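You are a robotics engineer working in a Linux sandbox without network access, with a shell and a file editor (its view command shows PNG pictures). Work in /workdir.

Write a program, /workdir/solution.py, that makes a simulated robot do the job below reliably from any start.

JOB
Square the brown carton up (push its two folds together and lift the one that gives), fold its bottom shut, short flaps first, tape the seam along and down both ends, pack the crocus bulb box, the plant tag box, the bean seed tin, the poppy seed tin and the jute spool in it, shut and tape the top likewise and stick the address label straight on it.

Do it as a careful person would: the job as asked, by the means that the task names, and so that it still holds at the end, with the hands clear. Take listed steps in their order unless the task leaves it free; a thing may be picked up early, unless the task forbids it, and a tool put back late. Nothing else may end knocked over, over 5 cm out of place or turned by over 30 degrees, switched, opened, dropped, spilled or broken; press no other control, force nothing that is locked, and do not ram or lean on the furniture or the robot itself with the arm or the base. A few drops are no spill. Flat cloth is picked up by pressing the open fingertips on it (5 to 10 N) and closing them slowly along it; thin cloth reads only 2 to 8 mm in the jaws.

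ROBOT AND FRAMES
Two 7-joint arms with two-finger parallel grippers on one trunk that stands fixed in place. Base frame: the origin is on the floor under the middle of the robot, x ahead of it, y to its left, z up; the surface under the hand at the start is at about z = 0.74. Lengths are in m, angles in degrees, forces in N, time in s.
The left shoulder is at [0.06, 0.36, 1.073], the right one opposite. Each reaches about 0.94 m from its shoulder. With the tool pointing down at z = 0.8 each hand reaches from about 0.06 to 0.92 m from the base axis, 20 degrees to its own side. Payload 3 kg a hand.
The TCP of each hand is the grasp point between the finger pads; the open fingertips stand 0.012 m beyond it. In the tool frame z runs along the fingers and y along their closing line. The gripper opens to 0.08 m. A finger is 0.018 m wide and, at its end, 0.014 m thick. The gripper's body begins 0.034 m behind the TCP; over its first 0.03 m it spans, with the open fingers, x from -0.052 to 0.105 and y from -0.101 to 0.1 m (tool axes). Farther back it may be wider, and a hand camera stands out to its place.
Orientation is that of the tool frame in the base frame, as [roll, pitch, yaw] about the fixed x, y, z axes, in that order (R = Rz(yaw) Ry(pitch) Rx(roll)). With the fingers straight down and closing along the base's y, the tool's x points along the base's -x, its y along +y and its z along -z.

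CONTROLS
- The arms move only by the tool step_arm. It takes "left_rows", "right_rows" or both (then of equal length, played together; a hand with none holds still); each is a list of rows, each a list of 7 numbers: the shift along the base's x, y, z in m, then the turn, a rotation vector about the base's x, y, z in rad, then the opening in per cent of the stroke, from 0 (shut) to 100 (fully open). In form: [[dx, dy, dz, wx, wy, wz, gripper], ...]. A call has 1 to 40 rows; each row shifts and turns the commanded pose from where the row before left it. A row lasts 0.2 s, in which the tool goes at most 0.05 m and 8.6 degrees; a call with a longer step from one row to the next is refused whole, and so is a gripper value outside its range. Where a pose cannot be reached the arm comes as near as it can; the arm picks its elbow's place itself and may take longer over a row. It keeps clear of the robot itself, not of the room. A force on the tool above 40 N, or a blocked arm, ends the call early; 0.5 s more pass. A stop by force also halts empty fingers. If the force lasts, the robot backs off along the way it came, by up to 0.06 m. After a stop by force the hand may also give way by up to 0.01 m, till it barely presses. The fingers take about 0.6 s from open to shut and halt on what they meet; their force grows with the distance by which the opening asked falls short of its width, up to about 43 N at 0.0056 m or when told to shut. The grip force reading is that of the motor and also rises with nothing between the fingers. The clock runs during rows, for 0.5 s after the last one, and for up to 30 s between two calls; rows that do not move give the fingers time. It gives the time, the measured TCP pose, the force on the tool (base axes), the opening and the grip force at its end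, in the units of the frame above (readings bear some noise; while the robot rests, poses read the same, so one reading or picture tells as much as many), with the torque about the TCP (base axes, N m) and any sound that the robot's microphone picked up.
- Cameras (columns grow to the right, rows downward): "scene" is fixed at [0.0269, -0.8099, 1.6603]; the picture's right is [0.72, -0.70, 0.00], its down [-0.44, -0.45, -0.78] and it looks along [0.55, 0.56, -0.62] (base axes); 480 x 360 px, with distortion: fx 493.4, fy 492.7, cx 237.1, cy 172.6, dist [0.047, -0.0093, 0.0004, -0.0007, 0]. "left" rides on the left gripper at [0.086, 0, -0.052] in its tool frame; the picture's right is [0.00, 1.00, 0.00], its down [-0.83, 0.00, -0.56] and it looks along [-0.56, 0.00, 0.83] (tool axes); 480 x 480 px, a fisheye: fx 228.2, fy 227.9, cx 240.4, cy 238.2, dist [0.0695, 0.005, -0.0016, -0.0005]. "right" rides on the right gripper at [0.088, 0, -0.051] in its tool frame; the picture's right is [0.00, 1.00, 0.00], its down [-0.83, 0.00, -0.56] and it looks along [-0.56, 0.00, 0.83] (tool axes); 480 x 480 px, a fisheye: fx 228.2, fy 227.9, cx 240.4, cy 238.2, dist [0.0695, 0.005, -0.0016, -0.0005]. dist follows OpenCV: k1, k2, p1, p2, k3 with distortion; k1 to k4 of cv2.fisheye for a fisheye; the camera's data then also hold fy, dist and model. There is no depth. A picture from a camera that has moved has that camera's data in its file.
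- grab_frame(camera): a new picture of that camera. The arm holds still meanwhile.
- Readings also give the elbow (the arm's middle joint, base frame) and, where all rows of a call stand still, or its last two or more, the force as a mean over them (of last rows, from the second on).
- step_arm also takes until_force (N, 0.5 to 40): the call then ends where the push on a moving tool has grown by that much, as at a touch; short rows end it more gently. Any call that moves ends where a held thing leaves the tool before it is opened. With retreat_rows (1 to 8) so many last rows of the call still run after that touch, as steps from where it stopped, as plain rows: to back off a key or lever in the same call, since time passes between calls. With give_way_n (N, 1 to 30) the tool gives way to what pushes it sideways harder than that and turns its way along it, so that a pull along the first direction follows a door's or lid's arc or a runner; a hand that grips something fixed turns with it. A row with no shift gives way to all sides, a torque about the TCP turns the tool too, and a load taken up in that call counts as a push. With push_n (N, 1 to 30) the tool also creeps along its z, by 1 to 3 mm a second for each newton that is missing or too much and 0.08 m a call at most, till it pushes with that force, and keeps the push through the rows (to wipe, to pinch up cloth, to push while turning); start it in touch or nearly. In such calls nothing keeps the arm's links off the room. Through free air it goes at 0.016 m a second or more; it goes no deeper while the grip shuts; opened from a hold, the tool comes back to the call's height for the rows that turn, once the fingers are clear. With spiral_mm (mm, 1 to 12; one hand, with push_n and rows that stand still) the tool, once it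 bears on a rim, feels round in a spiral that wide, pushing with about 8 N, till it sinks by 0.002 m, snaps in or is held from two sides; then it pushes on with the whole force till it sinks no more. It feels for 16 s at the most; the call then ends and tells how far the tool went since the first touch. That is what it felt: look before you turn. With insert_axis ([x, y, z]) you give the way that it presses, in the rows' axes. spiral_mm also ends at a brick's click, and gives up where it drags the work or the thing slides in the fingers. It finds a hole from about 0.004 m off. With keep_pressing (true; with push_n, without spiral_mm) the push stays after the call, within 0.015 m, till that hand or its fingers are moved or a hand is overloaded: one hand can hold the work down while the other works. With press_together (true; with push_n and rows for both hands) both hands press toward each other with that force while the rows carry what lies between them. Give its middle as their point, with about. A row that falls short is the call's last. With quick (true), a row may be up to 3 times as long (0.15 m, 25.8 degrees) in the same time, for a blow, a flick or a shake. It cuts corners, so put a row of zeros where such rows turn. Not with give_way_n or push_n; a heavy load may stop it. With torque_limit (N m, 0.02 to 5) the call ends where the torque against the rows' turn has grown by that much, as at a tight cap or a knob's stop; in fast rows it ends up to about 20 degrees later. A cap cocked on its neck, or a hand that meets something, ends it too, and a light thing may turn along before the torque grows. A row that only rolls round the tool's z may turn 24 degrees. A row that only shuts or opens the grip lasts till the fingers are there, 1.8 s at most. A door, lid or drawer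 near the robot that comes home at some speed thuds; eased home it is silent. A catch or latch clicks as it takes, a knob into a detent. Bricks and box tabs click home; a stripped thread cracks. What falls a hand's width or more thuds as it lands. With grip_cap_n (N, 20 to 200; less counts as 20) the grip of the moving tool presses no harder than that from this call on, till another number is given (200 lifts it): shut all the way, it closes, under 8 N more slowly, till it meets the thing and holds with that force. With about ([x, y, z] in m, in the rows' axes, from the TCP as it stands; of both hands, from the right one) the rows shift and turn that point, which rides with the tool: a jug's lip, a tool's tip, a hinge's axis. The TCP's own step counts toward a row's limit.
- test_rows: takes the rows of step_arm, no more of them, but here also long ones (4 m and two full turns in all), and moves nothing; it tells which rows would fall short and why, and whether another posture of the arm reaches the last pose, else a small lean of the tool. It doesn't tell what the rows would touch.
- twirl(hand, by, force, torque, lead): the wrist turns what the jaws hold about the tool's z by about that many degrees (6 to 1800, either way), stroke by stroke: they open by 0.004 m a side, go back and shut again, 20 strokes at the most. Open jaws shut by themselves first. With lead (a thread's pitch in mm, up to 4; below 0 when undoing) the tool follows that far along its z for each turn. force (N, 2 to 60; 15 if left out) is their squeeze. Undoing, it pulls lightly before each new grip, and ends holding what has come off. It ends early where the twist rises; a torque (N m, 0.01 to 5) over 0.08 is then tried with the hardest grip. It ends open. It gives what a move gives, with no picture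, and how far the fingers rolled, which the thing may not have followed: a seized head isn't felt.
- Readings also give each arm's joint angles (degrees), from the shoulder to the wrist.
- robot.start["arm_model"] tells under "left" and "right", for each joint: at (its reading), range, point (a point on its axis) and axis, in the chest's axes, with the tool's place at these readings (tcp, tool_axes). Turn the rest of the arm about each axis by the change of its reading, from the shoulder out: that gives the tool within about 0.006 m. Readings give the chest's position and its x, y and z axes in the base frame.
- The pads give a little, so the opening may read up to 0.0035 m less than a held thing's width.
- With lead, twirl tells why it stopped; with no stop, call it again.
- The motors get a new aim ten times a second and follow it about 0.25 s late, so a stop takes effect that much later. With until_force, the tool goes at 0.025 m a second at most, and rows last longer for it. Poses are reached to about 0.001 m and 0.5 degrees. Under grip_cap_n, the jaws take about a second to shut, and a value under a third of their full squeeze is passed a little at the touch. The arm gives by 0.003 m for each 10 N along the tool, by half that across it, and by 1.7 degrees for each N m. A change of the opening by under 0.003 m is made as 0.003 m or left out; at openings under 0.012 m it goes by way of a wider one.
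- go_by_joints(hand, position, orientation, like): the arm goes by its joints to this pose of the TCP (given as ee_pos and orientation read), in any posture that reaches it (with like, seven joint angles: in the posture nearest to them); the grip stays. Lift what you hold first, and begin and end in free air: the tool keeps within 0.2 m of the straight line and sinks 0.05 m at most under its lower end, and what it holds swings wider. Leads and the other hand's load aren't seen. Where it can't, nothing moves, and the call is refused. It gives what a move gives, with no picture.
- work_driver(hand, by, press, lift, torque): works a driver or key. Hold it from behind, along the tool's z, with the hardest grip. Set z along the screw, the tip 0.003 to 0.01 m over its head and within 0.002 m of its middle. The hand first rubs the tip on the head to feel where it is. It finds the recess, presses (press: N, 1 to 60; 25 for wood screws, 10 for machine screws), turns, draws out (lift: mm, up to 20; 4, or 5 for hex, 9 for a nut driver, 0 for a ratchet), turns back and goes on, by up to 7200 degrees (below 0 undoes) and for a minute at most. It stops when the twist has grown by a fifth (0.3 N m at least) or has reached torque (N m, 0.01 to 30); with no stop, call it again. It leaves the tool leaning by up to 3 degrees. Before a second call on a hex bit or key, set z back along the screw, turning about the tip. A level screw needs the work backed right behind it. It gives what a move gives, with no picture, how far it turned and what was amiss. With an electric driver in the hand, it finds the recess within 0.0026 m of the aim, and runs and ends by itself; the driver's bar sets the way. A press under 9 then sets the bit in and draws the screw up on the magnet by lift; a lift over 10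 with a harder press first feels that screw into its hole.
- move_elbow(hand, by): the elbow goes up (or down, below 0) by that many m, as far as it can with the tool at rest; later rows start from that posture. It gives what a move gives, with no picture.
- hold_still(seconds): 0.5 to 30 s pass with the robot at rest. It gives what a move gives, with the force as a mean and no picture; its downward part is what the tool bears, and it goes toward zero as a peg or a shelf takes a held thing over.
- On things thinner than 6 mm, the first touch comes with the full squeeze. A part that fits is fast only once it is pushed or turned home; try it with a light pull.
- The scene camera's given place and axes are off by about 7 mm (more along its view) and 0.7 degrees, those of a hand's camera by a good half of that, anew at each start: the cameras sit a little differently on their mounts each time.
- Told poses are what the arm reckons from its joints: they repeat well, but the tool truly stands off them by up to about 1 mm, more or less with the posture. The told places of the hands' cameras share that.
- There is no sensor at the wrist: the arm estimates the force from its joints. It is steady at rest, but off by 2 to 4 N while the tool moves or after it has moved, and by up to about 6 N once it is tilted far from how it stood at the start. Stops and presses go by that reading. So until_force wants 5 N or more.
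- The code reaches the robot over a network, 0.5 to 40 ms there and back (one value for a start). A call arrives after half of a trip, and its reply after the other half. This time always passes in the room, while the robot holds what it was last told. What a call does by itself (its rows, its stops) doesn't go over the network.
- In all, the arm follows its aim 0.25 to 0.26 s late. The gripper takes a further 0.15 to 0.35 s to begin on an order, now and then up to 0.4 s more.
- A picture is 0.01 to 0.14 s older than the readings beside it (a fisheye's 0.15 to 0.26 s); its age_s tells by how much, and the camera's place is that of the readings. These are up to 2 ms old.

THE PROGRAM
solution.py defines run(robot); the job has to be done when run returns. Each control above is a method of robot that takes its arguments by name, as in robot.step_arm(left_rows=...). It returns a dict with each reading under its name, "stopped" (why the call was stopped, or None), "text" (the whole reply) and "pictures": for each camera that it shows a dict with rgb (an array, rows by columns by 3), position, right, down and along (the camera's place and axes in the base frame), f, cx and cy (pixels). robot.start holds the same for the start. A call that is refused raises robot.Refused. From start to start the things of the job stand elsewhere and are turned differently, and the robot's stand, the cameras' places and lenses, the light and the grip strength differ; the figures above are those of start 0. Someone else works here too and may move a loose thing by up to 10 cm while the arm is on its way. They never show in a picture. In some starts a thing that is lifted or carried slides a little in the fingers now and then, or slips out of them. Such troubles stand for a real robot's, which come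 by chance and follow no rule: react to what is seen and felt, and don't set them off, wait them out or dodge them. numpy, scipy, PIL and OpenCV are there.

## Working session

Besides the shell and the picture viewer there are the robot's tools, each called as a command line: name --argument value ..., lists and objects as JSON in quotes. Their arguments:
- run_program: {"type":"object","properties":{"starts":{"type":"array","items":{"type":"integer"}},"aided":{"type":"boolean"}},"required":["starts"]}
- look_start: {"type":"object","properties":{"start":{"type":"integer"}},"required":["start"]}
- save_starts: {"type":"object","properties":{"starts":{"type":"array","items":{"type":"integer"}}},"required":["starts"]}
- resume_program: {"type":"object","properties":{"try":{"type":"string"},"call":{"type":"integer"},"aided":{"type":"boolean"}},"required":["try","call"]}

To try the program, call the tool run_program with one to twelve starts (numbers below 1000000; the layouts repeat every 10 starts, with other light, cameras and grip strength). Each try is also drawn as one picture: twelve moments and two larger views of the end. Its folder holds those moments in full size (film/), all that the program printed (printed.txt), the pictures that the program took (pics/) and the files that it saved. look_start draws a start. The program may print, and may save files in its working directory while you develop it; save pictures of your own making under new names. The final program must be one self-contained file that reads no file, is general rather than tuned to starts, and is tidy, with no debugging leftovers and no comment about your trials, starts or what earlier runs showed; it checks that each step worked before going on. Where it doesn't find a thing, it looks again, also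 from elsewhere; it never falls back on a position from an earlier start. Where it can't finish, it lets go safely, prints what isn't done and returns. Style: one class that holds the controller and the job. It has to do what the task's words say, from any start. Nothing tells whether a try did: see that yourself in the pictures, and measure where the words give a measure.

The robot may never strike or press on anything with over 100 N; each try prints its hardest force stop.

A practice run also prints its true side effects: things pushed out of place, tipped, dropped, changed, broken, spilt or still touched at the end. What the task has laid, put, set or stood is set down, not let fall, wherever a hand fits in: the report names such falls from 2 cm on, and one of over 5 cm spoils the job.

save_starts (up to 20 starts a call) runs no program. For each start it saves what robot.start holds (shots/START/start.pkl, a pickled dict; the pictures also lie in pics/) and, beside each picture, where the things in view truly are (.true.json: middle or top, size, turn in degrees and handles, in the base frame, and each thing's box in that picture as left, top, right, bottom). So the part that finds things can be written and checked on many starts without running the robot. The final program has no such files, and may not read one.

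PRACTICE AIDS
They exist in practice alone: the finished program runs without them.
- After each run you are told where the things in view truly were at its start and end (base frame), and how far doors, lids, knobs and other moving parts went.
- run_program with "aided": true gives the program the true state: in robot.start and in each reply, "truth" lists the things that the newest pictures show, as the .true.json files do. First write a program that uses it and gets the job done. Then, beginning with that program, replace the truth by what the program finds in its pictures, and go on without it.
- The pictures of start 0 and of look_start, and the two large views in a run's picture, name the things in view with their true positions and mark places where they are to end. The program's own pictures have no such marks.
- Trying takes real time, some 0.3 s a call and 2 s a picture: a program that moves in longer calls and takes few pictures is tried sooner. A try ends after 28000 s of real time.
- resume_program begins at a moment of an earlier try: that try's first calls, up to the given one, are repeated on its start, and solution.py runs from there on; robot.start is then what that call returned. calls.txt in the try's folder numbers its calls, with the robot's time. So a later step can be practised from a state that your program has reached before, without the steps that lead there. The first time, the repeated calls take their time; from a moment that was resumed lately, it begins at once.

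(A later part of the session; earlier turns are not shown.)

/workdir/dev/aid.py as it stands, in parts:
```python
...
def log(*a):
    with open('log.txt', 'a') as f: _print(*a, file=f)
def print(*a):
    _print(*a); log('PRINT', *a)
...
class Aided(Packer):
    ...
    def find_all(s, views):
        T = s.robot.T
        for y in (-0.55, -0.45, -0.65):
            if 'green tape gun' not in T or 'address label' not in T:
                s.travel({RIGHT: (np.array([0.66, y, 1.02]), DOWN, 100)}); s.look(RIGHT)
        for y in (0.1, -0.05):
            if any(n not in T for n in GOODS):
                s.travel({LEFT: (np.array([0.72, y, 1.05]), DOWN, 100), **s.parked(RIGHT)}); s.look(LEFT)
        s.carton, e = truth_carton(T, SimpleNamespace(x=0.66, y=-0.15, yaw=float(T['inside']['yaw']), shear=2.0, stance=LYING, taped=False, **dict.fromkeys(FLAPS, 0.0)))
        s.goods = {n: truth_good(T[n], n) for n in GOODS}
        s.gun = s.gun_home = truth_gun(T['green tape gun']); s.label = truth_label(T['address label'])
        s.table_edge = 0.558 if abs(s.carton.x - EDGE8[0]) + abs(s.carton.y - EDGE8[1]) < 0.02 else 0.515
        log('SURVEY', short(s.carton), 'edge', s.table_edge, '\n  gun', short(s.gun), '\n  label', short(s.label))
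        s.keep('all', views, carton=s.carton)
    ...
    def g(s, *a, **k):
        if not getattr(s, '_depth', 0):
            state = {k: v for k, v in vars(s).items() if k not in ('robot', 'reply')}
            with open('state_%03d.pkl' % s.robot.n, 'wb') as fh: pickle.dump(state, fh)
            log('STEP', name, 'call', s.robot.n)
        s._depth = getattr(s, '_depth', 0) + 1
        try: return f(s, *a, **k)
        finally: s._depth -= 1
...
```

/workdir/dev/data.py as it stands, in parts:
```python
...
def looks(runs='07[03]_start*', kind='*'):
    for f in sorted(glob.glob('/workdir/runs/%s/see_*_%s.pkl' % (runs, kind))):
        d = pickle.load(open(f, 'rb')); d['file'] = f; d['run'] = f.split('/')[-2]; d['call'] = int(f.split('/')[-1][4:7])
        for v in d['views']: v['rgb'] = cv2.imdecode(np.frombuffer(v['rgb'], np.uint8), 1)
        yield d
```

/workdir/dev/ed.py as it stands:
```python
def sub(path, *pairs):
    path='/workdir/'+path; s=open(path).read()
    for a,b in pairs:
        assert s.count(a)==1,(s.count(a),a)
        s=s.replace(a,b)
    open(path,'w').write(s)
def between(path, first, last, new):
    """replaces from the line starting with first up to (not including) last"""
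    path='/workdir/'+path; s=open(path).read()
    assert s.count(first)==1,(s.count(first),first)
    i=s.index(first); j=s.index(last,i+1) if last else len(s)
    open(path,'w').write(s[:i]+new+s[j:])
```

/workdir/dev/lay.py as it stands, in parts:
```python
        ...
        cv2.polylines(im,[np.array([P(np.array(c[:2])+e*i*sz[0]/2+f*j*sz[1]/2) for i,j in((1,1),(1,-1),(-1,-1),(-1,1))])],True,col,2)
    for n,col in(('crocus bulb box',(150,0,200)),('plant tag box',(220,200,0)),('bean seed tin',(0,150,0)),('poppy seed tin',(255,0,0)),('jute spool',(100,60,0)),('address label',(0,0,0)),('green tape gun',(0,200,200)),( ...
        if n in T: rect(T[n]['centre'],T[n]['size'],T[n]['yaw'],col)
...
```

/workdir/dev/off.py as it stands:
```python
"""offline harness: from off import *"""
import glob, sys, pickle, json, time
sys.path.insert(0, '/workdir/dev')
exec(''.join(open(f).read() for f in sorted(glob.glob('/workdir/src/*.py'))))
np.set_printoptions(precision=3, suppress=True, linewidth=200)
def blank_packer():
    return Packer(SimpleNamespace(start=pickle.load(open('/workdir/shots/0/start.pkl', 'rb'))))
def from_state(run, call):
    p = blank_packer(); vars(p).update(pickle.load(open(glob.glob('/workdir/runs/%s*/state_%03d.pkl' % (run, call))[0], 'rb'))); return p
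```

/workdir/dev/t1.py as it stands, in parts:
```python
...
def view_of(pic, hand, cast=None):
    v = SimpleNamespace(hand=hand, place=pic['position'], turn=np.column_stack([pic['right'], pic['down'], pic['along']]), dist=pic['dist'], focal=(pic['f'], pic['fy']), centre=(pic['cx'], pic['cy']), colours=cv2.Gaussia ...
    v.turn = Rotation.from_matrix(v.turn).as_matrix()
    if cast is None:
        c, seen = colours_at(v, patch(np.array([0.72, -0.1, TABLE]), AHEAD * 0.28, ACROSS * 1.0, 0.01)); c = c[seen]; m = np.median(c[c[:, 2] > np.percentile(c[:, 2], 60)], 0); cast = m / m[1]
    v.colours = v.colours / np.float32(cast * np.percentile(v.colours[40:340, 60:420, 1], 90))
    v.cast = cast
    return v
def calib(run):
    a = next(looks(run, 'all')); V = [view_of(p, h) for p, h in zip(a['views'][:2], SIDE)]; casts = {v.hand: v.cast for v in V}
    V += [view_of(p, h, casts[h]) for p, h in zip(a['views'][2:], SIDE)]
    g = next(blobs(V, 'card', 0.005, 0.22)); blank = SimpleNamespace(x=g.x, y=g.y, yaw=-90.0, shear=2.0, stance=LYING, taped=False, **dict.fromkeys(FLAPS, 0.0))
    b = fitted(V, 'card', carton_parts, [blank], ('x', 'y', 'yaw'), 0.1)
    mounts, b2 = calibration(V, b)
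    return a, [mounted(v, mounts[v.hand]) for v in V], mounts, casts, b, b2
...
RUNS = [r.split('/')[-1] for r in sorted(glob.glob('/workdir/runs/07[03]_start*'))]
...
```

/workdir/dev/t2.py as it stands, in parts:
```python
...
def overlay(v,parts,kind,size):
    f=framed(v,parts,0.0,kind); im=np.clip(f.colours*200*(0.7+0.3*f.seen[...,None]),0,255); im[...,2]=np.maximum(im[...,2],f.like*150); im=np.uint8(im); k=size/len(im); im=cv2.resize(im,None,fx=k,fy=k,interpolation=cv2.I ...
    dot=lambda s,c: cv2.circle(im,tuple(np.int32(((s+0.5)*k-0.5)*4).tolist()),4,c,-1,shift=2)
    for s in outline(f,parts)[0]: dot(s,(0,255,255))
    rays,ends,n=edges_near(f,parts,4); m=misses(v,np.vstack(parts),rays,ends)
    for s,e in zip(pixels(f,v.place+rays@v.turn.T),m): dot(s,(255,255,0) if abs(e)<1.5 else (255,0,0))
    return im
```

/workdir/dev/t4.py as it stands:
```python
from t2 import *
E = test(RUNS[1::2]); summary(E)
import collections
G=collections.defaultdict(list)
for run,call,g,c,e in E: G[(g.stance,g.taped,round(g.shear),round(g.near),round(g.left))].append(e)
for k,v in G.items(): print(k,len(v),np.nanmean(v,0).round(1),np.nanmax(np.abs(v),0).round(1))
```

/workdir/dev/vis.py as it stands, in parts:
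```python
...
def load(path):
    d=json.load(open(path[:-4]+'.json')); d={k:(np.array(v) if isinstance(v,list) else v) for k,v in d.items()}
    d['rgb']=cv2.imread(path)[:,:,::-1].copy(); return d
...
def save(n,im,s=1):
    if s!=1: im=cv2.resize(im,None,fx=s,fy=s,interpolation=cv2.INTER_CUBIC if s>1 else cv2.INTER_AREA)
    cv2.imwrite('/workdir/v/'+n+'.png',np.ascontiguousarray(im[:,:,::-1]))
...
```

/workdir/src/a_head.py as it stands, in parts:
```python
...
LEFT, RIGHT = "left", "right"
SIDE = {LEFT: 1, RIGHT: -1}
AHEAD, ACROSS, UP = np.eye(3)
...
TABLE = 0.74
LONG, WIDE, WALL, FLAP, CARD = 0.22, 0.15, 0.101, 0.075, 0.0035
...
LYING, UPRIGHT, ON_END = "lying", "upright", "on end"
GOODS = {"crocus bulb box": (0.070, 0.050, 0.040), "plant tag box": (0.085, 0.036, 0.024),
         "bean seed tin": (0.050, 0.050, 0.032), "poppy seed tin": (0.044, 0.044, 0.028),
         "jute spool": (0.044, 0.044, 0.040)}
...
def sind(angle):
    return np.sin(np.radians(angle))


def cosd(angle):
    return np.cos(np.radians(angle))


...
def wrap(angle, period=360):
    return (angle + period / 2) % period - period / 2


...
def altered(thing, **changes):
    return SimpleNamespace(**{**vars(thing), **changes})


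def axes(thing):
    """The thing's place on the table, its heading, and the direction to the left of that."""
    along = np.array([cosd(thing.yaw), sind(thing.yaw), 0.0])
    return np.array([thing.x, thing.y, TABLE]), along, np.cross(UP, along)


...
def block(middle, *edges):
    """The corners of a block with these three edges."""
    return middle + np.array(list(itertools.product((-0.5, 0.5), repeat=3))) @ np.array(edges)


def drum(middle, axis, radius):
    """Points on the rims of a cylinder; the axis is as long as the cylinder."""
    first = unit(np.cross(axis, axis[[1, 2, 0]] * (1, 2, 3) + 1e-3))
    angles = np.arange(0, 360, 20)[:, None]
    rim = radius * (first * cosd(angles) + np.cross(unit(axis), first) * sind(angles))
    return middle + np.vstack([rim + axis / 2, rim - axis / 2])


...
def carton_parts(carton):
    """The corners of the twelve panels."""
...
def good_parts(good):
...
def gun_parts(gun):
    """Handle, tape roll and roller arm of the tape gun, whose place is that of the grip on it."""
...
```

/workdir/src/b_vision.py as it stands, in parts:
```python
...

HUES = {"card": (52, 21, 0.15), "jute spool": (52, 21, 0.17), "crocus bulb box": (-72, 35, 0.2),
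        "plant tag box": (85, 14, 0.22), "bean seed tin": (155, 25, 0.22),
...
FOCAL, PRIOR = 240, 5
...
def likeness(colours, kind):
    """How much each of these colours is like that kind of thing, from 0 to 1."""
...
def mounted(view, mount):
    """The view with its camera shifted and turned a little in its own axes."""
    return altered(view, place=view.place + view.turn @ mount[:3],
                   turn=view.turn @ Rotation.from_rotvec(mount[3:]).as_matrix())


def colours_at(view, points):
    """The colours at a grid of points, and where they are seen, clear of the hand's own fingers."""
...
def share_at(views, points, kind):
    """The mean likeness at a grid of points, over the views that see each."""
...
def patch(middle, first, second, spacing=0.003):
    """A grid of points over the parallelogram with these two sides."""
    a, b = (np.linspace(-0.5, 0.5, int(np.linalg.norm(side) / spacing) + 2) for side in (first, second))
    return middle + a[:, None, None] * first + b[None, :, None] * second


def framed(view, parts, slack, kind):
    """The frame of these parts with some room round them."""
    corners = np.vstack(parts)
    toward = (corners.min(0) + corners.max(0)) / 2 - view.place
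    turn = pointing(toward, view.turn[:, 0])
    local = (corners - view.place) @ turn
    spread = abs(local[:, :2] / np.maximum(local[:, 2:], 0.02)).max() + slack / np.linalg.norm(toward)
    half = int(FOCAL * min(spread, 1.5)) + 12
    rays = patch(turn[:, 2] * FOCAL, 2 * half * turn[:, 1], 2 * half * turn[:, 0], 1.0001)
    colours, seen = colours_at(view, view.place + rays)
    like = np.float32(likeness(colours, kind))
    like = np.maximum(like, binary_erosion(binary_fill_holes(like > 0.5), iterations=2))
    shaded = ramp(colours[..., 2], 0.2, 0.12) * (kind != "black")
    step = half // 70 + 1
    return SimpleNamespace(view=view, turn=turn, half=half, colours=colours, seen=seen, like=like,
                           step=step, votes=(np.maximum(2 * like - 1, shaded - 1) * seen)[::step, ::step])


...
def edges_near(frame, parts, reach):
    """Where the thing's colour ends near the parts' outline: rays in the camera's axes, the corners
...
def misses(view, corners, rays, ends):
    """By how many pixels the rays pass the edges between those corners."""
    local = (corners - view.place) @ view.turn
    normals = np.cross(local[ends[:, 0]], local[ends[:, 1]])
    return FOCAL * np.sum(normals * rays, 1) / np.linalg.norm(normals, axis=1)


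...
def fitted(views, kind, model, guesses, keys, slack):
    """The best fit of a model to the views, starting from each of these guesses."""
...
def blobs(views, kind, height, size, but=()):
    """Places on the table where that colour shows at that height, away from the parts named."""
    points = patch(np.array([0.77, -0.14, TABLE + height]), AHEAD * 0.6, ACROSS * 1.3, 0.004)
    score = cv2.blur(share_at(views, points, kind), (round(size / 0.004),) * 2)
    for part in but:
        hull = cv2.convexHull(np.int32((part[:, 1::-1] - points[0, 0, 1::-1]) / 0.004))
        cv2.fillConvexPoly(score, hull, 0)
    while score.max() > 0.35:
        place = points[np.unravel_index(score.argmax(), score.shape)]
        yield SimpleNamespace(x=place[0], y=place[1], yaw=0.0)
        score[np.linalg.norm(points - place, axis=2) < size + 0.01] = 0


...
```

View /workdir/v/m.png

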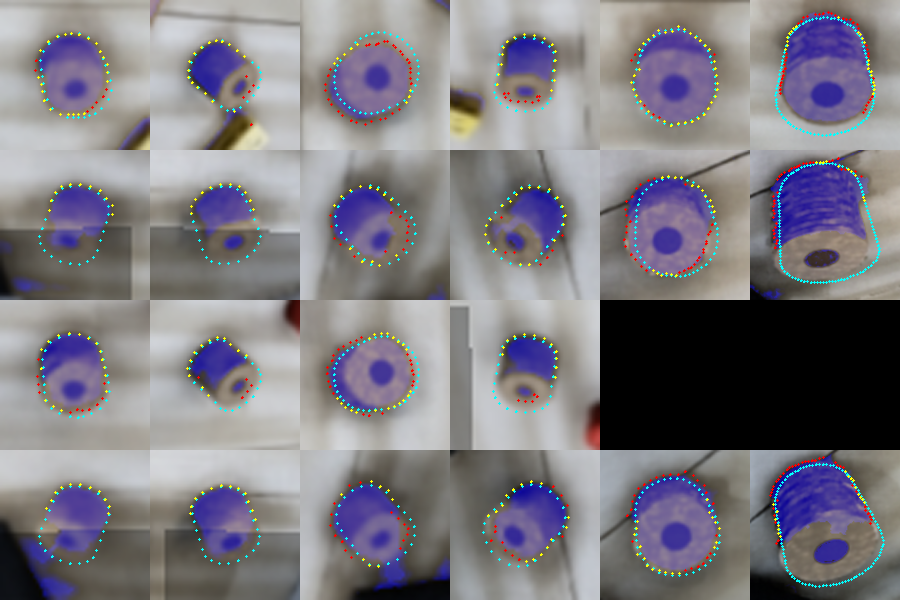

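```bash
cd /workdir/dev; cat > t3.py <<'E'
from t2 import *
TM={}; S=np.repeat([1000,57.3],3)
for run in RUNS:
    a,V,mounts,casts,b,b2=calib(run); L=[]
    for d in list(looks(run,'carton'))[:8]:
        if d['carton'].stance==UPRIGHT:
          for p,h in zip(d['views'],SIDE): L.append((view_of(p,h,casts[h]),carton_parts(d['carton']),'card'))
    for p,h in zip(a['views'],[*SIDE]*2):
        v=view_of(p,h,casts[h]); L.append((v,carton_parts(a['carton']),'card'))
        for n in list(GOODS)[:4]:
            t=a['T'][n]; g=SimpleNamespace(x=t['centre'][0],y=t['centre'][1],yaw=t['yaw'],size=GOODS[n],axis=None if 'box' in n else 2)
            L+=[(v,good_parts(g),n)]*2
    x=np.r_[mounts[LEFT],mounts[RIGHT],0]; M=lambda x,h:x[:6] if h==LEFT else x[6:12]
    for reach in (6,3):
        Ed=[edges_near(framed(mounted(v,M(x,v.hand)),P,0.0,k),P,reach) for v,P,k in L]
        def f(x): return np.concatenate([misses(mounted(v,M(x,v.hand)),np.vstack(P),r,e)+x[12]*1000 for (v,P,k),(r,e,_) in zip(L,Ed)])
        r=least_squares(f,x,loss='cauchy',x_scale=0.001,max_nfev=8); x=r.x
    TM[run]={h:M(x,h) for h in SIDE}
    print(run[9:],'bias %.2f'%(x[12]*1000),'med %.2f'%np.median(abs(r.fun)),(x[:6]*S).round(1),(x[6:12]*S).round(1),'  err',((mounts[LEFT]-x[:6])*S).round(1),((mounts[RIGHT]-x[6:12])*S).round(1))
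    # blank sides
    P=carton_parts(a['carton']); foot,al,le=axes(a['carton']); acc={}
    for p,h in zip(a['views'],[*SIDE]*2):
        v=mounted(view_of(p,h,casts[h]),TM[run][h]); rays,ends,_=edges_near(framed(v,P,0,'card'),P,4); w=rays@v.turn.T; pts=v.place+w*((TABLE+0.005-v.place[2])/w[:,2:]); u,t=(pts-foot)@al,(pts-foot)@le
        for k,sel,val in (('+u',(u>.17)&(abs(t)<.045),u),('-u',(u<-.17)&(abs(t)<.045),-u),('+uf',(u>.17)&(abs(t)>.06)&(abs(t)<.115),u),('-uf',(u<-.17)&(abs(t)>.06)&(abs(t)<.115),-u),('+t',(t>.115)&(abs(u)<.17),t),('-t',(t<-.115)&(abs(u)<.17),-t)):
            if sel.sum()>3: acc.setdefault(k,[]).append(np.median(val[sel])*1000)
    print('     ',{k:round(float(np.mean(v)),1) for k,v in acc.items()})
pickle.dump(TM,open('tm.pkl','wb'))
c=np.vstack(P); print('model',((c-foot)@al).max(),((c-foot)@le).max(),c[:,2].max())
E
python3 -W ignore t3.py | cut -c1-210
```

```text
1 bias 0.11 med 0.57 [-0.1  1.8  1.2 -0.2  0.3 -0.2] [ 0.3 -0.7  5.2  0.3  0.1 -0. ]   err [-0.5  1.5  5.   0.1 -0.1  0.1] [ 2.2 -2.4  4.  -0.2 -0.1  0.1]
      {'+u': 192.7, '-u': 190.5, '+uf': 186.8, '-uf': 186.2, '+t': 128.1, '-t': 127.8}
10 bias 0.40 med 0.56 [-1.3  0.4 -4.9  0.1  0.   0.1] [ 0.7 -2.3 -2.8 -0.1 -0.3 -0.4]   err [ 0.4 -1.4  7.8 -0.  -0.3 -0. ] [ 0.9 -0.3  5.1  0.2  0.2  0.2]
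      {'+u': 192.5, '-u': 190.4, '+uf': 185.9, '-uf': 185.2, '+t': 130.4, '-t': 128.5}
12 bias 0.23 med 0.55 [ 3.1 -1.3  6.2  0.   0.4  0.5] [ 0.6  2.3 -7.7 -0.2  0.4 -0.6]   err [-1.7 -0.9  3.3  0.1 -0.  -0.1] [ 2.2 -1.6  4.7  0.1 -0.1  0.4]
      {'+u': 191.5, '-u': 189.5, '+uf': 186.8, '-uf': 184.6, '+t': 128.7, '-t': 128.1}
13 bias 0.14 med 0.53 [-3.  -1.2 -6.2 -0.   0.1 -0. ] [ 0.8 -0.1 -0.  -0.   0.4  0.3]   err [ 0.9  1.3  6.7  0.1 -0.2 -0.1] [ 2.   0.1  2.7  0.1 -0.2 -0.3]
      {'+u': 191.1, '-u': 189.9, '+uf': 185.2, '-uf': 183.8, '+t': 128.3, '-t': 129.0}
14 bias 0.22 med 0.52 [-1.6  3.8  5.1  0.2  0.3 -0.2] [-0.4  4.5  0.3  0.3  0.2 -0.7]   err [ 0.9 -0.9  4.2 -0.2 -0.3  0.3] [ 1.1 -3.3  2.3 -0.2 -0.1  0.4]
      {'+u': 190.3, '-u': 189.6, '+uf': 185.7, '-uf': 184.3, '+t': 130.0, '-t': 128.0}
15 bias 0.21 med 0.52 [ 0.7  0.5  4.3  0.6 -0.2  0. ] [-2.6  2.  -7.4 -0.2 -0.1 -0.1]   err [-2.6 -4.2  0.9 -0.3  0.1  0.3] [ 1.9 -1.3  5.4  0.   0.1  0.1]
      {'+u': 191.3, '-u': 189.4, '+uf': 186.9, '-uf': 183.2, '+t': 129.2, '-t': 128.4}
16 bias 0.25 med 0.59 [-5.   0.2 -8.1  0.1  0.2  0.2] [-0.4 -4.4  5.  -0.5 -0.1 -0.2]   err [ 1.3 -0.5  6.8  0.1 -0.4  0.1] [1.  2.  5.1 0.3 0.1 0. ]
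      {'+u': 193.6, '-u': 189.4, '+uf': 188.6, '-uf': 185.2, '+t': 129.4, '-t': 127.4}
17 bias 0.32 med 0.53 [-2.4  0.7 -0.1  0.2  0.2 -0.2] [-3.1  1.1  6.3 -0.3  0.1 -0.2]   err [ 0.1 -0.8  5.6 -0.  -0.3  0.1] [ 2.9 -1.   2.   0.1 -0.2  0. ]
      {'+u': 193.2, '-u': 189.0, '+uf': 186.9, '-uf': 184.3, '+t': 129.9, '-t': 128.0}
18 bias 0.12 med 0.58 [-1.6 -0.3  2.4 -0.1 -0.2  0.2] [ 1.9 -1.6 -4.  -0.1 -0.3 -0. ]   err [-1.5  0.2  5.5  0.2 -0.1  0.1] [-0.1  1.   5.4  0.2  0.3 -0.2]
      {'+u': 191.3, '-u': 190.1, '+uf': 185.7, '-uf': 185.3, '+t': 129.5, '-t': 129.5}
19 bias 0.19 med 0.65 [ 3.1 -3.5  0.5 -0.7  0.1  0.3] [-2.7  3.1  8.  -0.5 -0.   0.4]   err [-2.   1.9  6.5  0.5  0.  -0.3] [ 6.1  0.4 -0.2  0.2 -0.2 -0.1]
      {'+u': 190.3, '-u': 188.8, '+uf': 183.0, '-uf': 185.1, '+t': 129.2, '-t': 130.6}
model 0.18507646026489094 0.1265 0.7522349245053752
```

```bash
cd /workdir/dev; cat > t6.py <<'E'
from t2 import *
TM=pickle.load(open('tm.pkl','rb'))
def blank(c,g):
    foot,al,le=axes(c)
    return [block(foot+UP*g[3]/2+al*g[4],al*g[0],le*WALL,UP*g[3]),block(foot+UP*g[3]/2+al*g[4],al*g[1],le*g[2],UP*g[3])]
L=[]
for run in RUNS:
    a,V,mounts,casts,b,b2=calib(run)
    for p,h in zip(a['views'],[*SIDE]*2): L.append((mounted(view_of(p,h,casts[h]),TM[run][h]),a['carton']))
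print([round(c.shear,1) for v,c in L[::4]])
x=np.array([0.376,0.366,0.254,0.009,0])
for reach in (5,3):
    Ed=[edges_near(framed(v,blank(c,x),0.0,'card'),blank(c,x),reach) for v,c in L]
    r=least_squares(lambda x: np.concatenate([misses(v,np.vstack(blank(c,x)),r,e) for (v,c),(r,e,_) in zip(L,Ed)]),x,loss='cauchy',x_scale=0.001); x=r.x; print(x*1000,np.median(abs(r.fun)))
v,c=L[14]
from PIL import Image
Image.fromarray(np.hstack([overlay(v,carton_parts(c),'white',520),overlay(L[15][0],blank(c,x),'card',520)])).save('../v/m.png')
E
python3 -W ignore t6.py
```

```text
[2.0, 2.0, 2.0, 2.0, 2.0, 2.0, 2.0, 2.0, 2.0, 2.0]
[377.368 365.685 255.955   8.962   0.511] 0.7826539689440205
[377.6   365.785 256.125   8.937   0.661] 0.7704351789810104
```

View /workdir/v/m.png

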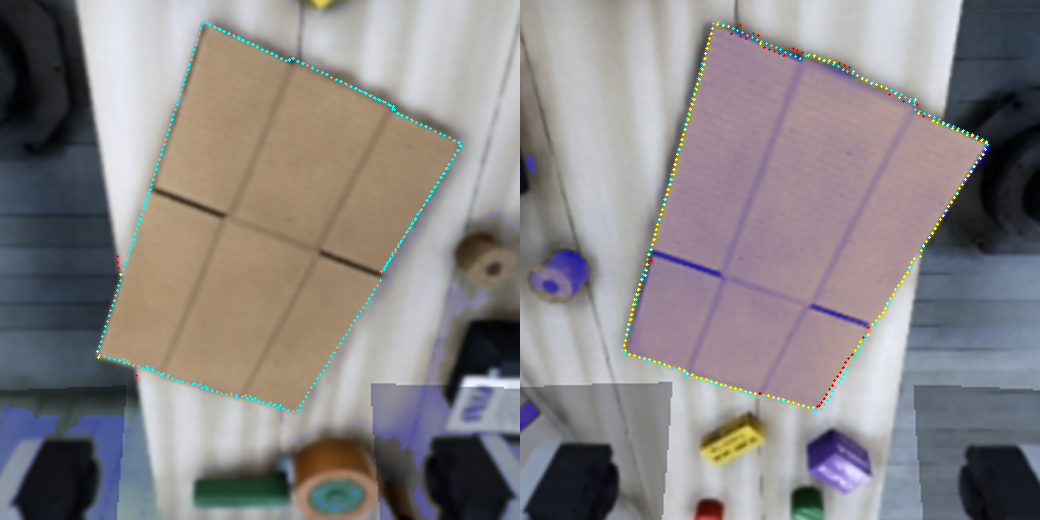

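```bash
cd /workdir/dev; python3 - <<'E'
from ed import *
sub('src/b_vision.py',("""    step = half // 70 + 1
""","""    step = half // 70 + 1
    if kind not in ("black", "white"):
        colours = colours - 0.9 * colours.mean(2, keepdims=True)        # shadows don't move such edges
"""))
sub('dev/t2.py',("im=np.clip(f.colours*200*","im=np.clip(colours_at(v,v.place+patch(f.turn[:,2]*FOCAL,2*f.half*f.turn[:,1],2*f.half*f.turn[:,0],1.0001))[0]*200*"))
E
python3 -W ignore t3.py | grep -v '^  ' | cut -c1-210; python3 -W ignore t6.py
```

```text
1 bias -0.24 med 0.43 [ 1.2  2.6  2.   0.   0.1 -0.2] [ 0.4 -0.6  5.6  0.4  0.  -0. ]   err [-1.7 -0.1  0.5 -0.1  0.1  0.2] [ 1.1 -1.2  0.7 -0.3 -0.  -0.1]
10 bias -0.10 med 0.42 [-0.5  0.9 -3.3  0.3 -0.1  0.1] [ 0.5 -3.  -1.5 -0.1 -0.3 -0.3]   err [-1.6 -1.7  2.5 -0.1 -0.1  0.1] [ 0.6  0.9  2.2  0.2  0.2 -0. ]
12 bias -0.16 med 0.42 [ 3.  -1.5  7.5  0.1  0.5  0.4] [ 0.6  1.5 -6.8 -0.2  0.4 -0.5]   err [ 0.4  0.6  0.3  0.1 -0.1 -0. ] [ 0.7 -0.9  2.5  0.1 -0.   0.2]
13 bias -0.13 med 0.42 [-1.7 -0.4 -5.4  0.1 -0.1 -0. ] [ 1.6 -0.4  0.4 -0.   0.3  0.3]   err [-1.   0.1  2.4 -0.   0.1 -0.2] [ 0.8  0.4  1.3  0.  -0.  -0.3]
14 bias -0.08 med 0.33 [-0.3  2.5  5.1  0.1  0.1 -0.2] [ 3.1  1.  -2.   0.  -0.2 -0.6]   err [-0.9 -0.7  0.2 -0.2  0.   0.1] [-1.8 -0.4  0.3 -0.   0.2  0.3]
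15 bias -0.09 med 0.42 [ 0.9  0.4  5.3  0.7 -0.2  0. ] [-2.7  1.1 -6.4 -0.2 -0.1 -0. ]   err [-1.8 -3.  -1.2 -0.3  0.1  0.2] [ 0.6  0.3  2.6  0.   0.1 -0.1]
16 bias -0.18 med 0.39 [-4.6  0.4 -6.3  0.2  0.1  0.2] [-0.2 -4.   5.9 -0.3 -0.1 -0.1]   err [ 1.7 -1.3  2.1 -0.1 -0.4  0. ] [0.7 1.9 1.2 0.2 0.  0.1]
17 bias -0.18 med 0.40 [-2.5  0.8  1.9  0.2  0.2 -0.3] [-3.1  0.4  7.4 -0.3  0.1 -0.2]   err [-0.1 -0.2  0.9 -0.1 -0.2  0.1] [ 2.6  0.1 -0.1  0.1 -0.1 -0.1]
18 bias -0.26 med 0.44 [-1.6  0.2  3.1 -0.  -0.2  0.2] [ 1.6 -2.1 -2.9 -0.2 -0.2 -0. ]   err [-1.4  0.4  0.5  0.1  0.   0. ] [ 0.   1.3  1.5  0.1  0.2 -0.2]
19 bias -0.24 med 0.40 [ 3.5 -1.6  1.1 -0.4  0.1  0.2] [-2.6  2.7  8.9 -0.5 -0.   0.4]   err [-1.8  1.5  1.3  0.3  0.2 -0.2] [ 2.3  1.  -0.   0.1 -0.1 -0.2]
model 0.18507646026489094 0.1265 0.7522349245053752
[2.0, 2.0, 2.0, 2.0, 2.0, 2.0, 2.0, 2.0, 2.0, 2.0]
[372.159 364.482 253.691   8.667   0.284] 0.6264139793881681
[371.717 364.344 253.524   8.984   0.297] 0.5863649063726949
```

```bash
cd /workdir/dev; python3 -W ignore t4.py | head -3; python3 - <<'E'
from ed import *
sub('src/b_vision.py',('"jute spool": (52, 21, 0.17)','"jute spool": (52, 21, 0.13)'),("< size + 0.01] = 0","< size + 0.025] = 0"),("np.array([0.77, -0.14, TABLE + height]), AHEAD * 0.6, ACROSS * 1.3, 0.004","np.array([0.75, -0.14, TABLE + height]), AHEAD * 0.5, ACROSS * 1.2, 0.004"))
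E
cat > t5.py <<'E'
from t2 import *
def postures(name):
    a,b,c=GOODS[name]
    if name.endswith('box'): return [((a,b,c),None),((a,c,b),None),((b,c,a),None)]
    return [((a,b,c),2),((c,a,b),0)]
def guesses(spot,name,P): return [altered(spot,name=name,size=s,axis=ax,yaw=float(y)) for s,ax in P for y in (range(0,180,45) if ax!=2 else [0])]
def hand_of(p,a): return LEFT if abs(p['f']-a['views'][0]['f'])<1e-6 and abs(p['cx']-a['views'][0]['cx'])<1e-6 else RIGHT
def oldgun(T):
    e=T['green tape gun']; h=e['handles'][0]; return SimpleNamespace(x=h[0]+0.062*cosd(e['yaw']),y=h[1]+0.062*sind(e['yaw']),yaw=e['yaw'])
if __name__=='__main__':
  for run in RUNS:
    a,V,mounts,casts,b,b2=calib(run); T=a['T']; out=[]; t0=time.time(); gun=oldgun(T)
    for n in GOODS:
        R=[fitted(V,n,good_parts,guesses(s,n,postures(n)[:1]),('x','y','yaw'),0.02) for s in blobs(V,n,GOODS[n][2]*0.7,0.025,carton_parts(b2)+gun_parts(gun))]; t=T[n]
        R.sort(key=lambda r:-r.match)
        out.append(n[:3]+' '+'/'.join('%.0f,%.0f,%.0f m%.2f'%((r.x-t['centre'][0])*1000,(r.y-t['centre'][1])*1000,wrap(r.yaw-t['yaw'],180) if r.axis is None else 0,r.match) for r in R[:1])+''.join(' (%d: %.2f)'%(len(R),r.match) for r in R[1:2]))
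    print(run[9:],' | '.join(out),'%.1fs'%(time.time()-t0))
E
python3 -W ignore t5.py
```

```text
  mean [-0.4 -0.4  0.1 -0.2  0.9  0.9 -0.2  0.8  0.8] 
  rms  [8.1 2.1 0.6 0.6 4.4 1.3 3.4 3.  0.8] 
  max  [50.7 11.8  3.   1.3 23.3  3.9 24.5 17.3  1. ] min match 0.44
1 cro -0,-1,0 m0.95 (4: 0.95) | pla 0,-0,1 m0.96 (3: 0.96) | bea 1,-1,0 m0.89 (10: 0.88) | pop -0,-0,0 m0.95 | jut -3,-1,0 m0.97 (17: 0.40) 1.8s
10 cro -0,-3,-1 m1.00 (4: 1.00) | pla -1,-2,0 m0.91 (2: 0.90) | bea -1,-2,0 m0.78 (7: 0.41) | pop -2,-2,0 m0.98 | jut -3,-2,0 m0.93 (20: 0.54) 1.8s
12 cro 0,0,0 m1.00 (2: 0.99) | pla -0,-1,0 m0.86 (2: 0.86) | bea 0,-1,0 m0.90 (6: 0.31) | pop 0,1,0 m0.98 | jut -1,-1,0 m0.94 (24: 0.93) 1.7s
13 cro -1,-2,0 m0.99 (2: 0.99) | pla -2,-2,-0 m1.00 (2: 0.99) | bea -1,-1,0 m1.00 (6: 0.35) | pop -1,-0,0 m1.00 | jut -2,1,0 m1.00 (16: 1.00) 1.4s
14 cro -0,-1,-0 m1.00 (2: 1.00) | pla 0,-1,0 m0.99 (2: 0.98) | bea 2,2,0 m0.87 (12: 0.36) | pop 1,-1,0 m1.00 | jut -188,-303,0 m0.53 (25: 0.51) 2.0s
15 cro -0,-0,-0 m1.00 (3: 1.00) | pla -0,0,-0 m0.98 (2: 0.98) | bea 0,1,0 m1.00 (8: 0.49) | pop -0,2,0 m0.94 | jut -2,-0,0 m0.94 (19: 0.43) 1.7s
16 cro -1,-1,1 m1.00 (4: 1.00) | pla 1,-2,-0 m0.99 (2: 0.99) | bea 1,-2,0 m0.77 (10: 0.46) | pop -0,-2,0 m1.00 | jut -2,0,0 m1.00 (25: 0.49) 2.1s
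17 cro -1,-2,-0 m0.99 (3: 0.99) | pla 0,1,-1 m0.95 (2: 0.93) | bea -1,1,0 m0.74 (7: 0.38) | pop -1,-1,0 m0.99 | jut -2,-0,0 m0.92 (23: 0.91) 1.8s
18 cro -1,-0,1 m0.98 (2: 0.98) | pla -1,-0,-0 m0.93 (2: 0.93) | bea -0,1,0 m0.89 (9: 0.89) | pop -2,1,0 m0.95 (2: 0.94) | jut -2,0,0 m0.96 (13: 0.54) 1.4s
19 cro -2,1,1 m1.00 (3: 1.00) | pla -3,-1,0 m1.00 (2: 1.00) | bea -1,-1,0 m0.80 (8: 0.31) | pop -2,0,0 m1.00 (2: 0.97) | jut -2,-2,0 m0.83 (11: 0.33) 1.4s
```

```bash
cd /workdir/dev; cat > t6.py <<'E'
from t5 import *
from PIL import Image
TM=pickle.load(open('tm.pkl','rb'))
def gunp(c,g):
    foot,al,le=axes(c)
    return [block(foot+al*g[0]+le*g[1]+UP*g[2],al*g[3],le*0.022,UP*g[4]),drum(foot+al*g[5]+le*g[6]+UP*g[7],UP*g[8],g[9])]
def labp(c,g):
    foot,al,le=axes(c)
    return [block(foot+al*g[0]+le*g[1]+UP*g[2],al*g[3],le*g[4],UP*0.0004)]
def feedp(c,g):
    foot,al,le=axes(c)
    return [block(foot+al*g[0]+le*g[1]+UP*g[2]/2,al*g[3],le*g[4],UP*g[2])]
L=[];M=[]
for run in RUNS:
    a,V,mounts,casts,b,b2=calib(run); e=a['T']['address label']; lab=SimpleNamespace(x=e['centre'][0],y=e['centre'][1],yaw=float(wrap(e['yaw']+90,180)))
    for p,h in zip(a['views'],[*SIDE]*2):
        v=mounted(view_of(p,h,casts[h]),TM[run][h]); L.append((v,oldgun(a['T']))); M.append((v,lab))
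    for d in list(looks(run,'gun'))[:2]: L.append((mounted(view_of(d['views'][0],RIGHT,casts[RIGHT]),TM[run][RIGHT]),oldgun(d['T'])))
    for d in list(looks(run,'label'))[:1]: M.append((mounted(view_of(d['views'][0],RIGHT,casts[RIGHT]),TM[run][RIGHT]),d['label'])); LV=M[-1]
print(a['T']['label feeder']['size'],a['T']['address label']['size'],a['T']['green tape gun']['size'])
def geo(L,model,x,kind):
  for reach in (8,5,3):
    Ed=[edges_near(framed(v,model(c,x),0.0,kind),model(c,x),reach) for v,c in L]
    r=least_squares(lambda x: np.concatenate([misses(v,np.vstack(model(c,x)),r,e) for (v,c),(r,e,_) in zip(L,Ed)]),x,loss='cauchy',x_scale=0.001); x=r.x
  print(kind,(x*1000).round(1),np.median(abs(r.fun)).round(2),np.mean(abs(r.fun)<1.5).round(2)); return x
x=geo(L,gunp,np.array([-0.06,0,0.029,0.135,0.03,0.068,0.026,0.029,0.052,0.054]),'gun')
y=geo(M,feedp,np.array([0.026,0,0.07,0.118,0.12]),'black')
z=geo(M,labp,np.array([0,0,0.075,0.114,0.076]),'white')
Image.fromarray(np.vstack([np.hstack([overlay(L[i][0],gunp(L[i][1],x),'gun',330) for i in (1,4,5)]),np.hstack([overlay(M[1][0],feedp(M[1][1],y),'black',330),overlay(LV[0],feedp(LV[1],y),'black',330),overlay(LV[0],labp(LV[1],z),'white',330)])])).save('../v/m.png')
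E
python3 -W ignore t6.py
```

```text
Traceback (most recent call last):
  File "/workdir/dev/t6.py", line 20, in <module>
    print(a['T']['label feeder']['size'],a['T']['address label']['size'],a['T']['green tape gun']['size'])
          ~~~~~~^^^^^^^^^^^^^^^^
KeyError: 'label feeder'
```

View /workdir/v/m.png

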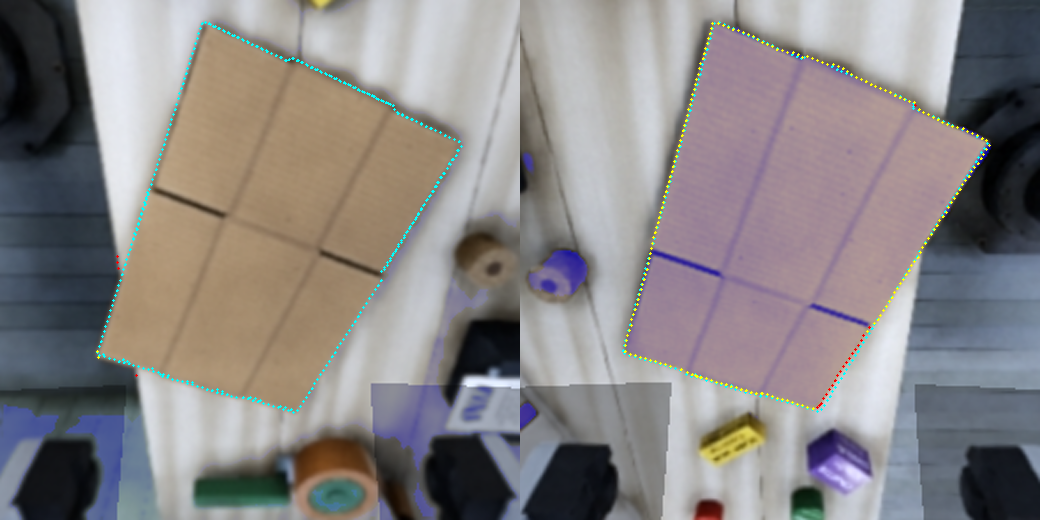

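```bash
cd /workdir/dev; sed -i "/^print(a\['T'\]/d" t6.py; python3 -W ignore t6.py && echo ok
```

```text
gun [-55.7   0.   28.6 129.8  24.3  68.4  26.7  29.1  51.   53.1] 0.68 0.78
black [ 29.6  -0.6  73.5 107.1 119.2] 0.39 0.94
white [ -0.1   0.   75.1 116.8  77.3] 0.38 0.97
ok
```

View /workdir/v/m.png

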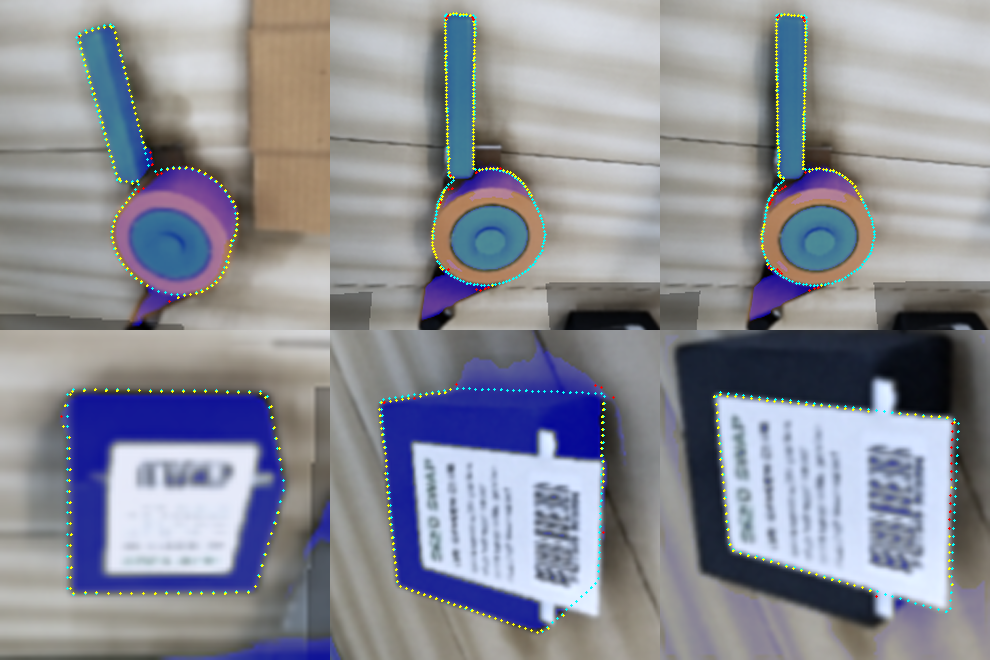

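```bash
cd /workdir/dev; grep -h "GUN in hand" ../runs/07[03]_start*/log.txt | cut -c14-90 | paste - - | head -16; grep -h "^SEE x" ../runs/07[03]_start*/log.txt | awk '{a=$(NF-2);b=$(NF-1);c=$NF; if(a*a+b*b>400||c*c>64) print $5,$6,a,b,c}' | paste - - - | head; cat > t6.py <<'E'
from t5 import *
from PIL import Image
TM=pickle.load(open('tm.pkl','rb')); ims=[]; S=[]
def hc(c):
    r,g,b=np.log(np.median(c.reshape(-1,3),0)+.035); return '%.0f/%.2f'%(np.degrees(np.arctan2(g-b,r-g)),np.hypot(r-g,g-b))
for run in RUNS:
    a,V,mounts,casts,b,b2=calib(run); foot,al,le=axes(oldgun(a['T']))
    ring=foot+al*0.0684+le*0.0267+UP*0.055+0.046*np.array([[[cosd(t),sind(t),0] for t in range(0,360,20)]])
    P=patch(np.array([0.55,-0.14,TABLE]),AHEAD*0.3,ACROSS*1.0,0.004); sh=share_at(V,P,'floor'); ed=0.4+0.3*sh.mean(0)
    S.append('%s %s edge %.3f %.3f %.3f'%(run[9:],hc(colours_at(V[1],ring)[0]),*np.percentile(ed,[25,50,75])))
    for d in list(looks(run,'tape'))[:2]:
        if run[9:] in('1','18'):
          for p,h in zip(d['views'],SIDE):
            v=mounted(view_of(p,h,casts[h]),mounts[h]); im=np.clip(v.colours*200,0,255); im[...,2]=np.maximum(im[...,2],likeness(v.colours,'orange')*200); ims.append(cv2.resize(np.uint8(im)[:360,60:420],(250,250)))
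print(' | '.join(S))
Image.fromarray(np.vstack([np.hstack(ims[:4]),np.hstack(ims[4:8])])).save('../v/m.png')
E
python3 -W ignore t6.py
```

```text
 [[-43.8, 17.0, 0.3], [50.2, -0.0, 1.3]]	 [[-43.4, 16.3, 0.6], [49.8, 0.5, 2.1]]
 [[-44.2, 17.3, 2.5], [49.7, 0.3, 2.5]]	 [[-44.0, 16.3, 2.3], [49.5, 0.4, 2.0]]
 [[-41.0, 16.7, 3.1], [52.9, 0.1, 2.9]]	 [[-41.9, 16.6, 2.9], [52.4, 1.0, 2.3]]
 [[-41.4, 17.6, 1.7], [52.5, 0.2, 1.9]]	 [[-41.8, 17.4, 1.7], [51.7, 0.4, 2.7]]
 [[-42.0, 17.2, 0.9], [50.9, 0.4, 0.7]]	 [[-43.0, 16.4, 0.5], [50.3, 1.0, 1.6]]
 [[-39.0, 16.7, 16.4], [48.8, -0.5, -14.8]]	 [[-46.7, 14.0, 3.8], [48.5, 3.9, 1.2]]
 [[-39.9, 18.1, 1.0], [53.0, 0.9, 0.5]]	 [[-41.4, 16.5, 1.5], [53.2, 2.0, 1.9]]
 [[-39.5, 17.1, 3.2], [54.4, -0.2, 2.7]]	 [[-40.3, 16.3, 2.6], [53.4, 2.0, 2.7]]
 [[-42.3, 17.2, 2.4], [51.6, 0.5, 2.0]]	 [[-42.7, 17.2, 2.2], [51.7, 0.8, 2.3]]
 [[-42.0, 17.8, 1.4], [51.9, 0.9, 1.2]]	 [[-42.5, 17.1, 1.0], [51.4, -0.2, 1.7]]
 [[-38.8, 18.3, 14.9], [48.9, 1.1, -15.9]]	 [[-46.4, 17.2, 3.2], [46.9, 1.4, 1.3]]
shear=91.8 stance=upright 104.7 -30.0 -3.7	shear=90.2 stance=upright -22.4 11.4 -3.8	shear=2.0 stance=lying 3.5 -27.5 0.0
shear=89.6 stance=upright 15.8 1.5 8.9	shear=91.6 stance=upright 56.8 -17.9 -3.6	
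1 52/0.60 edge 0.505 0.519 0.534 | 10 52/0.59 edge 0.505 0.517 0.519 | 12 49/0.53 edge 0.510 0.520 0.541 | 13 52/0.57 edge 0.500 0.519 0.546 | 14 52/0.58 edge 0.508 0.518 0.520 | 15 57/0.70 edge 0.505 0.518 0.521 | 16 43/0.44 edge 0.491 0.507 0.516 | 17 54/0.65 edge 0.489 0.512 0.519 | 18 56/0.64 edge 0.551 0.566 0.567 | 19 51/0.57 edge 0.499 0.517 0.519Traceback (most recent call last):
  File "/workdir/dev/t6.py", line 16, in <module>
    Image.fromarray(np.vstack([np.hstack(ims[:4]),np.hstack(ims[4:8])])).save('../v/m.png')
                                                  ~~~~~~~~~^^^^^^^^^^
    return _nx.concatenate(arrs, 1, dtype=dtype, casting=casting)
           ~~~~~~~~~~~~~~~^^^^^^^^^^^^^^^^^^^^^^^^^^^^^^^^^^^^^^^
ValueError: need at least one array to concatenate
```

View /workdir/v/m.png

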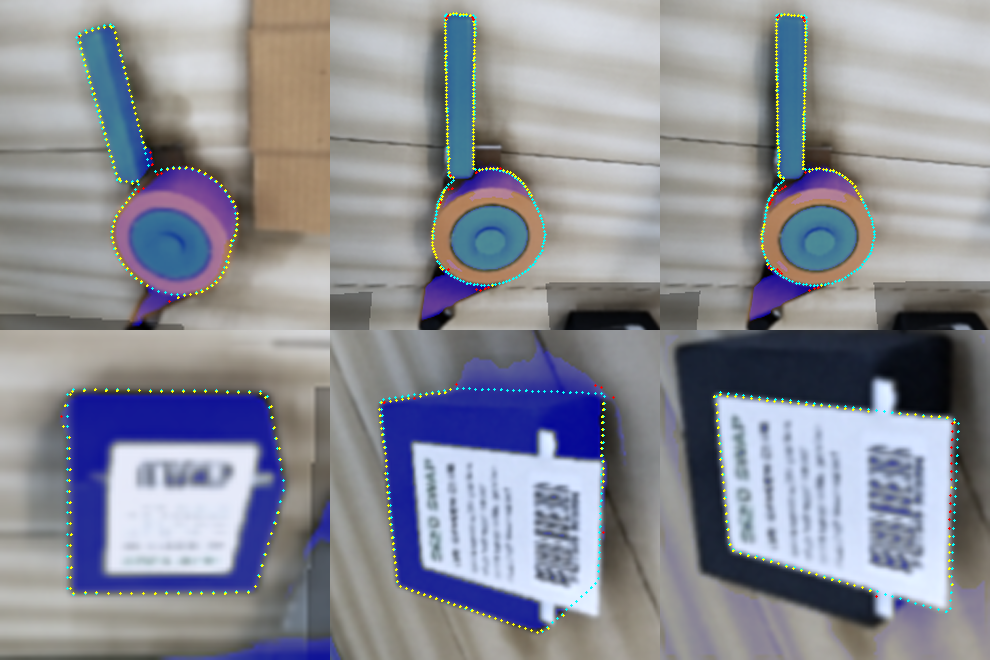

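```bash
cd /workdir/dev; cat > t6.py <<'E'
from t5 import *
from PIL import Image
ims=[]; S=[]
def hc(c):
    r,g,b=np.log(np.median(c.reshape(-1,3),0)+.035); return '%.0f/%.2f'%(np.degrees(np.arctan2(g-b,r-g)),np.hypot(r-g,g-b))
for run in RUNS:
    a,V,mounts,casts,b,b2=calib(run); foot,al,le=axes(oldgun(a['T']))
    ring=foot+al*0.0684+le*0.0267+UP*0.055+0.046*np.array([[[cosd(t),sind(t),0] for t in range(0,360,20)]])
    P=patch(axes(b2)[0]+UP*0.01,AHEAD*0.16,ACROSS*0.16,0.01)
    S.append('%s or %s card %s %s %s'%(run[9:],hc(colours_at(V[1],ring)[0]),*[hc(colours_at(V[i],P)[0]) for i in (1,3,0)]))
    for d in list(looks(run,'tape'))[:2]:
        if run[9:] in('16','18'):
          for p,h in zip(d['views'],SIDE):
            v=mounted(view_of(p,h,casts[h]),mounts[h]); im=np.clip(v.colours*200,0,255); ims.append(cv2.resize(np.uint8(im)[:360,60:420],(300,300)))
print(' | '.join(S))
ims+=[ims[0]*0]*6
Image.fromarray(np.vstack([np.hstack(ims[0:6:2]),np.hstack(ims[1:6:2])])).save('../v/m.png')
E
python3 -W ignore t6.py && echo ok
```

```text
1 or 52/0.60 card 54/0.28 54/0.28 55/0.29 | 10 or 52/0.59 card 54/0.27 53/0.27 56/0.28 | 12 or 49/0.53 card 56/0.27 55/0.26 55/0.27 | 13 or 52/0.57 card 55/0.27 54/0.26 55/0.27 | 14 or 52/0.58 card 54/0.30 54/0.29 55/0.30 | 15 or 57/0.70 card 54/0.27 54/0.27 54/0.28 | 16 or 43/0.44 card 54/0.29 54/0.29 54/0.29 | 17 or 54/0.65 card 54/0.27 54/0.28 54/0.28 | 18 or 56/0.64 card 52/0.28 52/0.27 53/0.29 | 19 or 51/0.57 card 52/0.28 53/0.28 52/0.28
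ok
```

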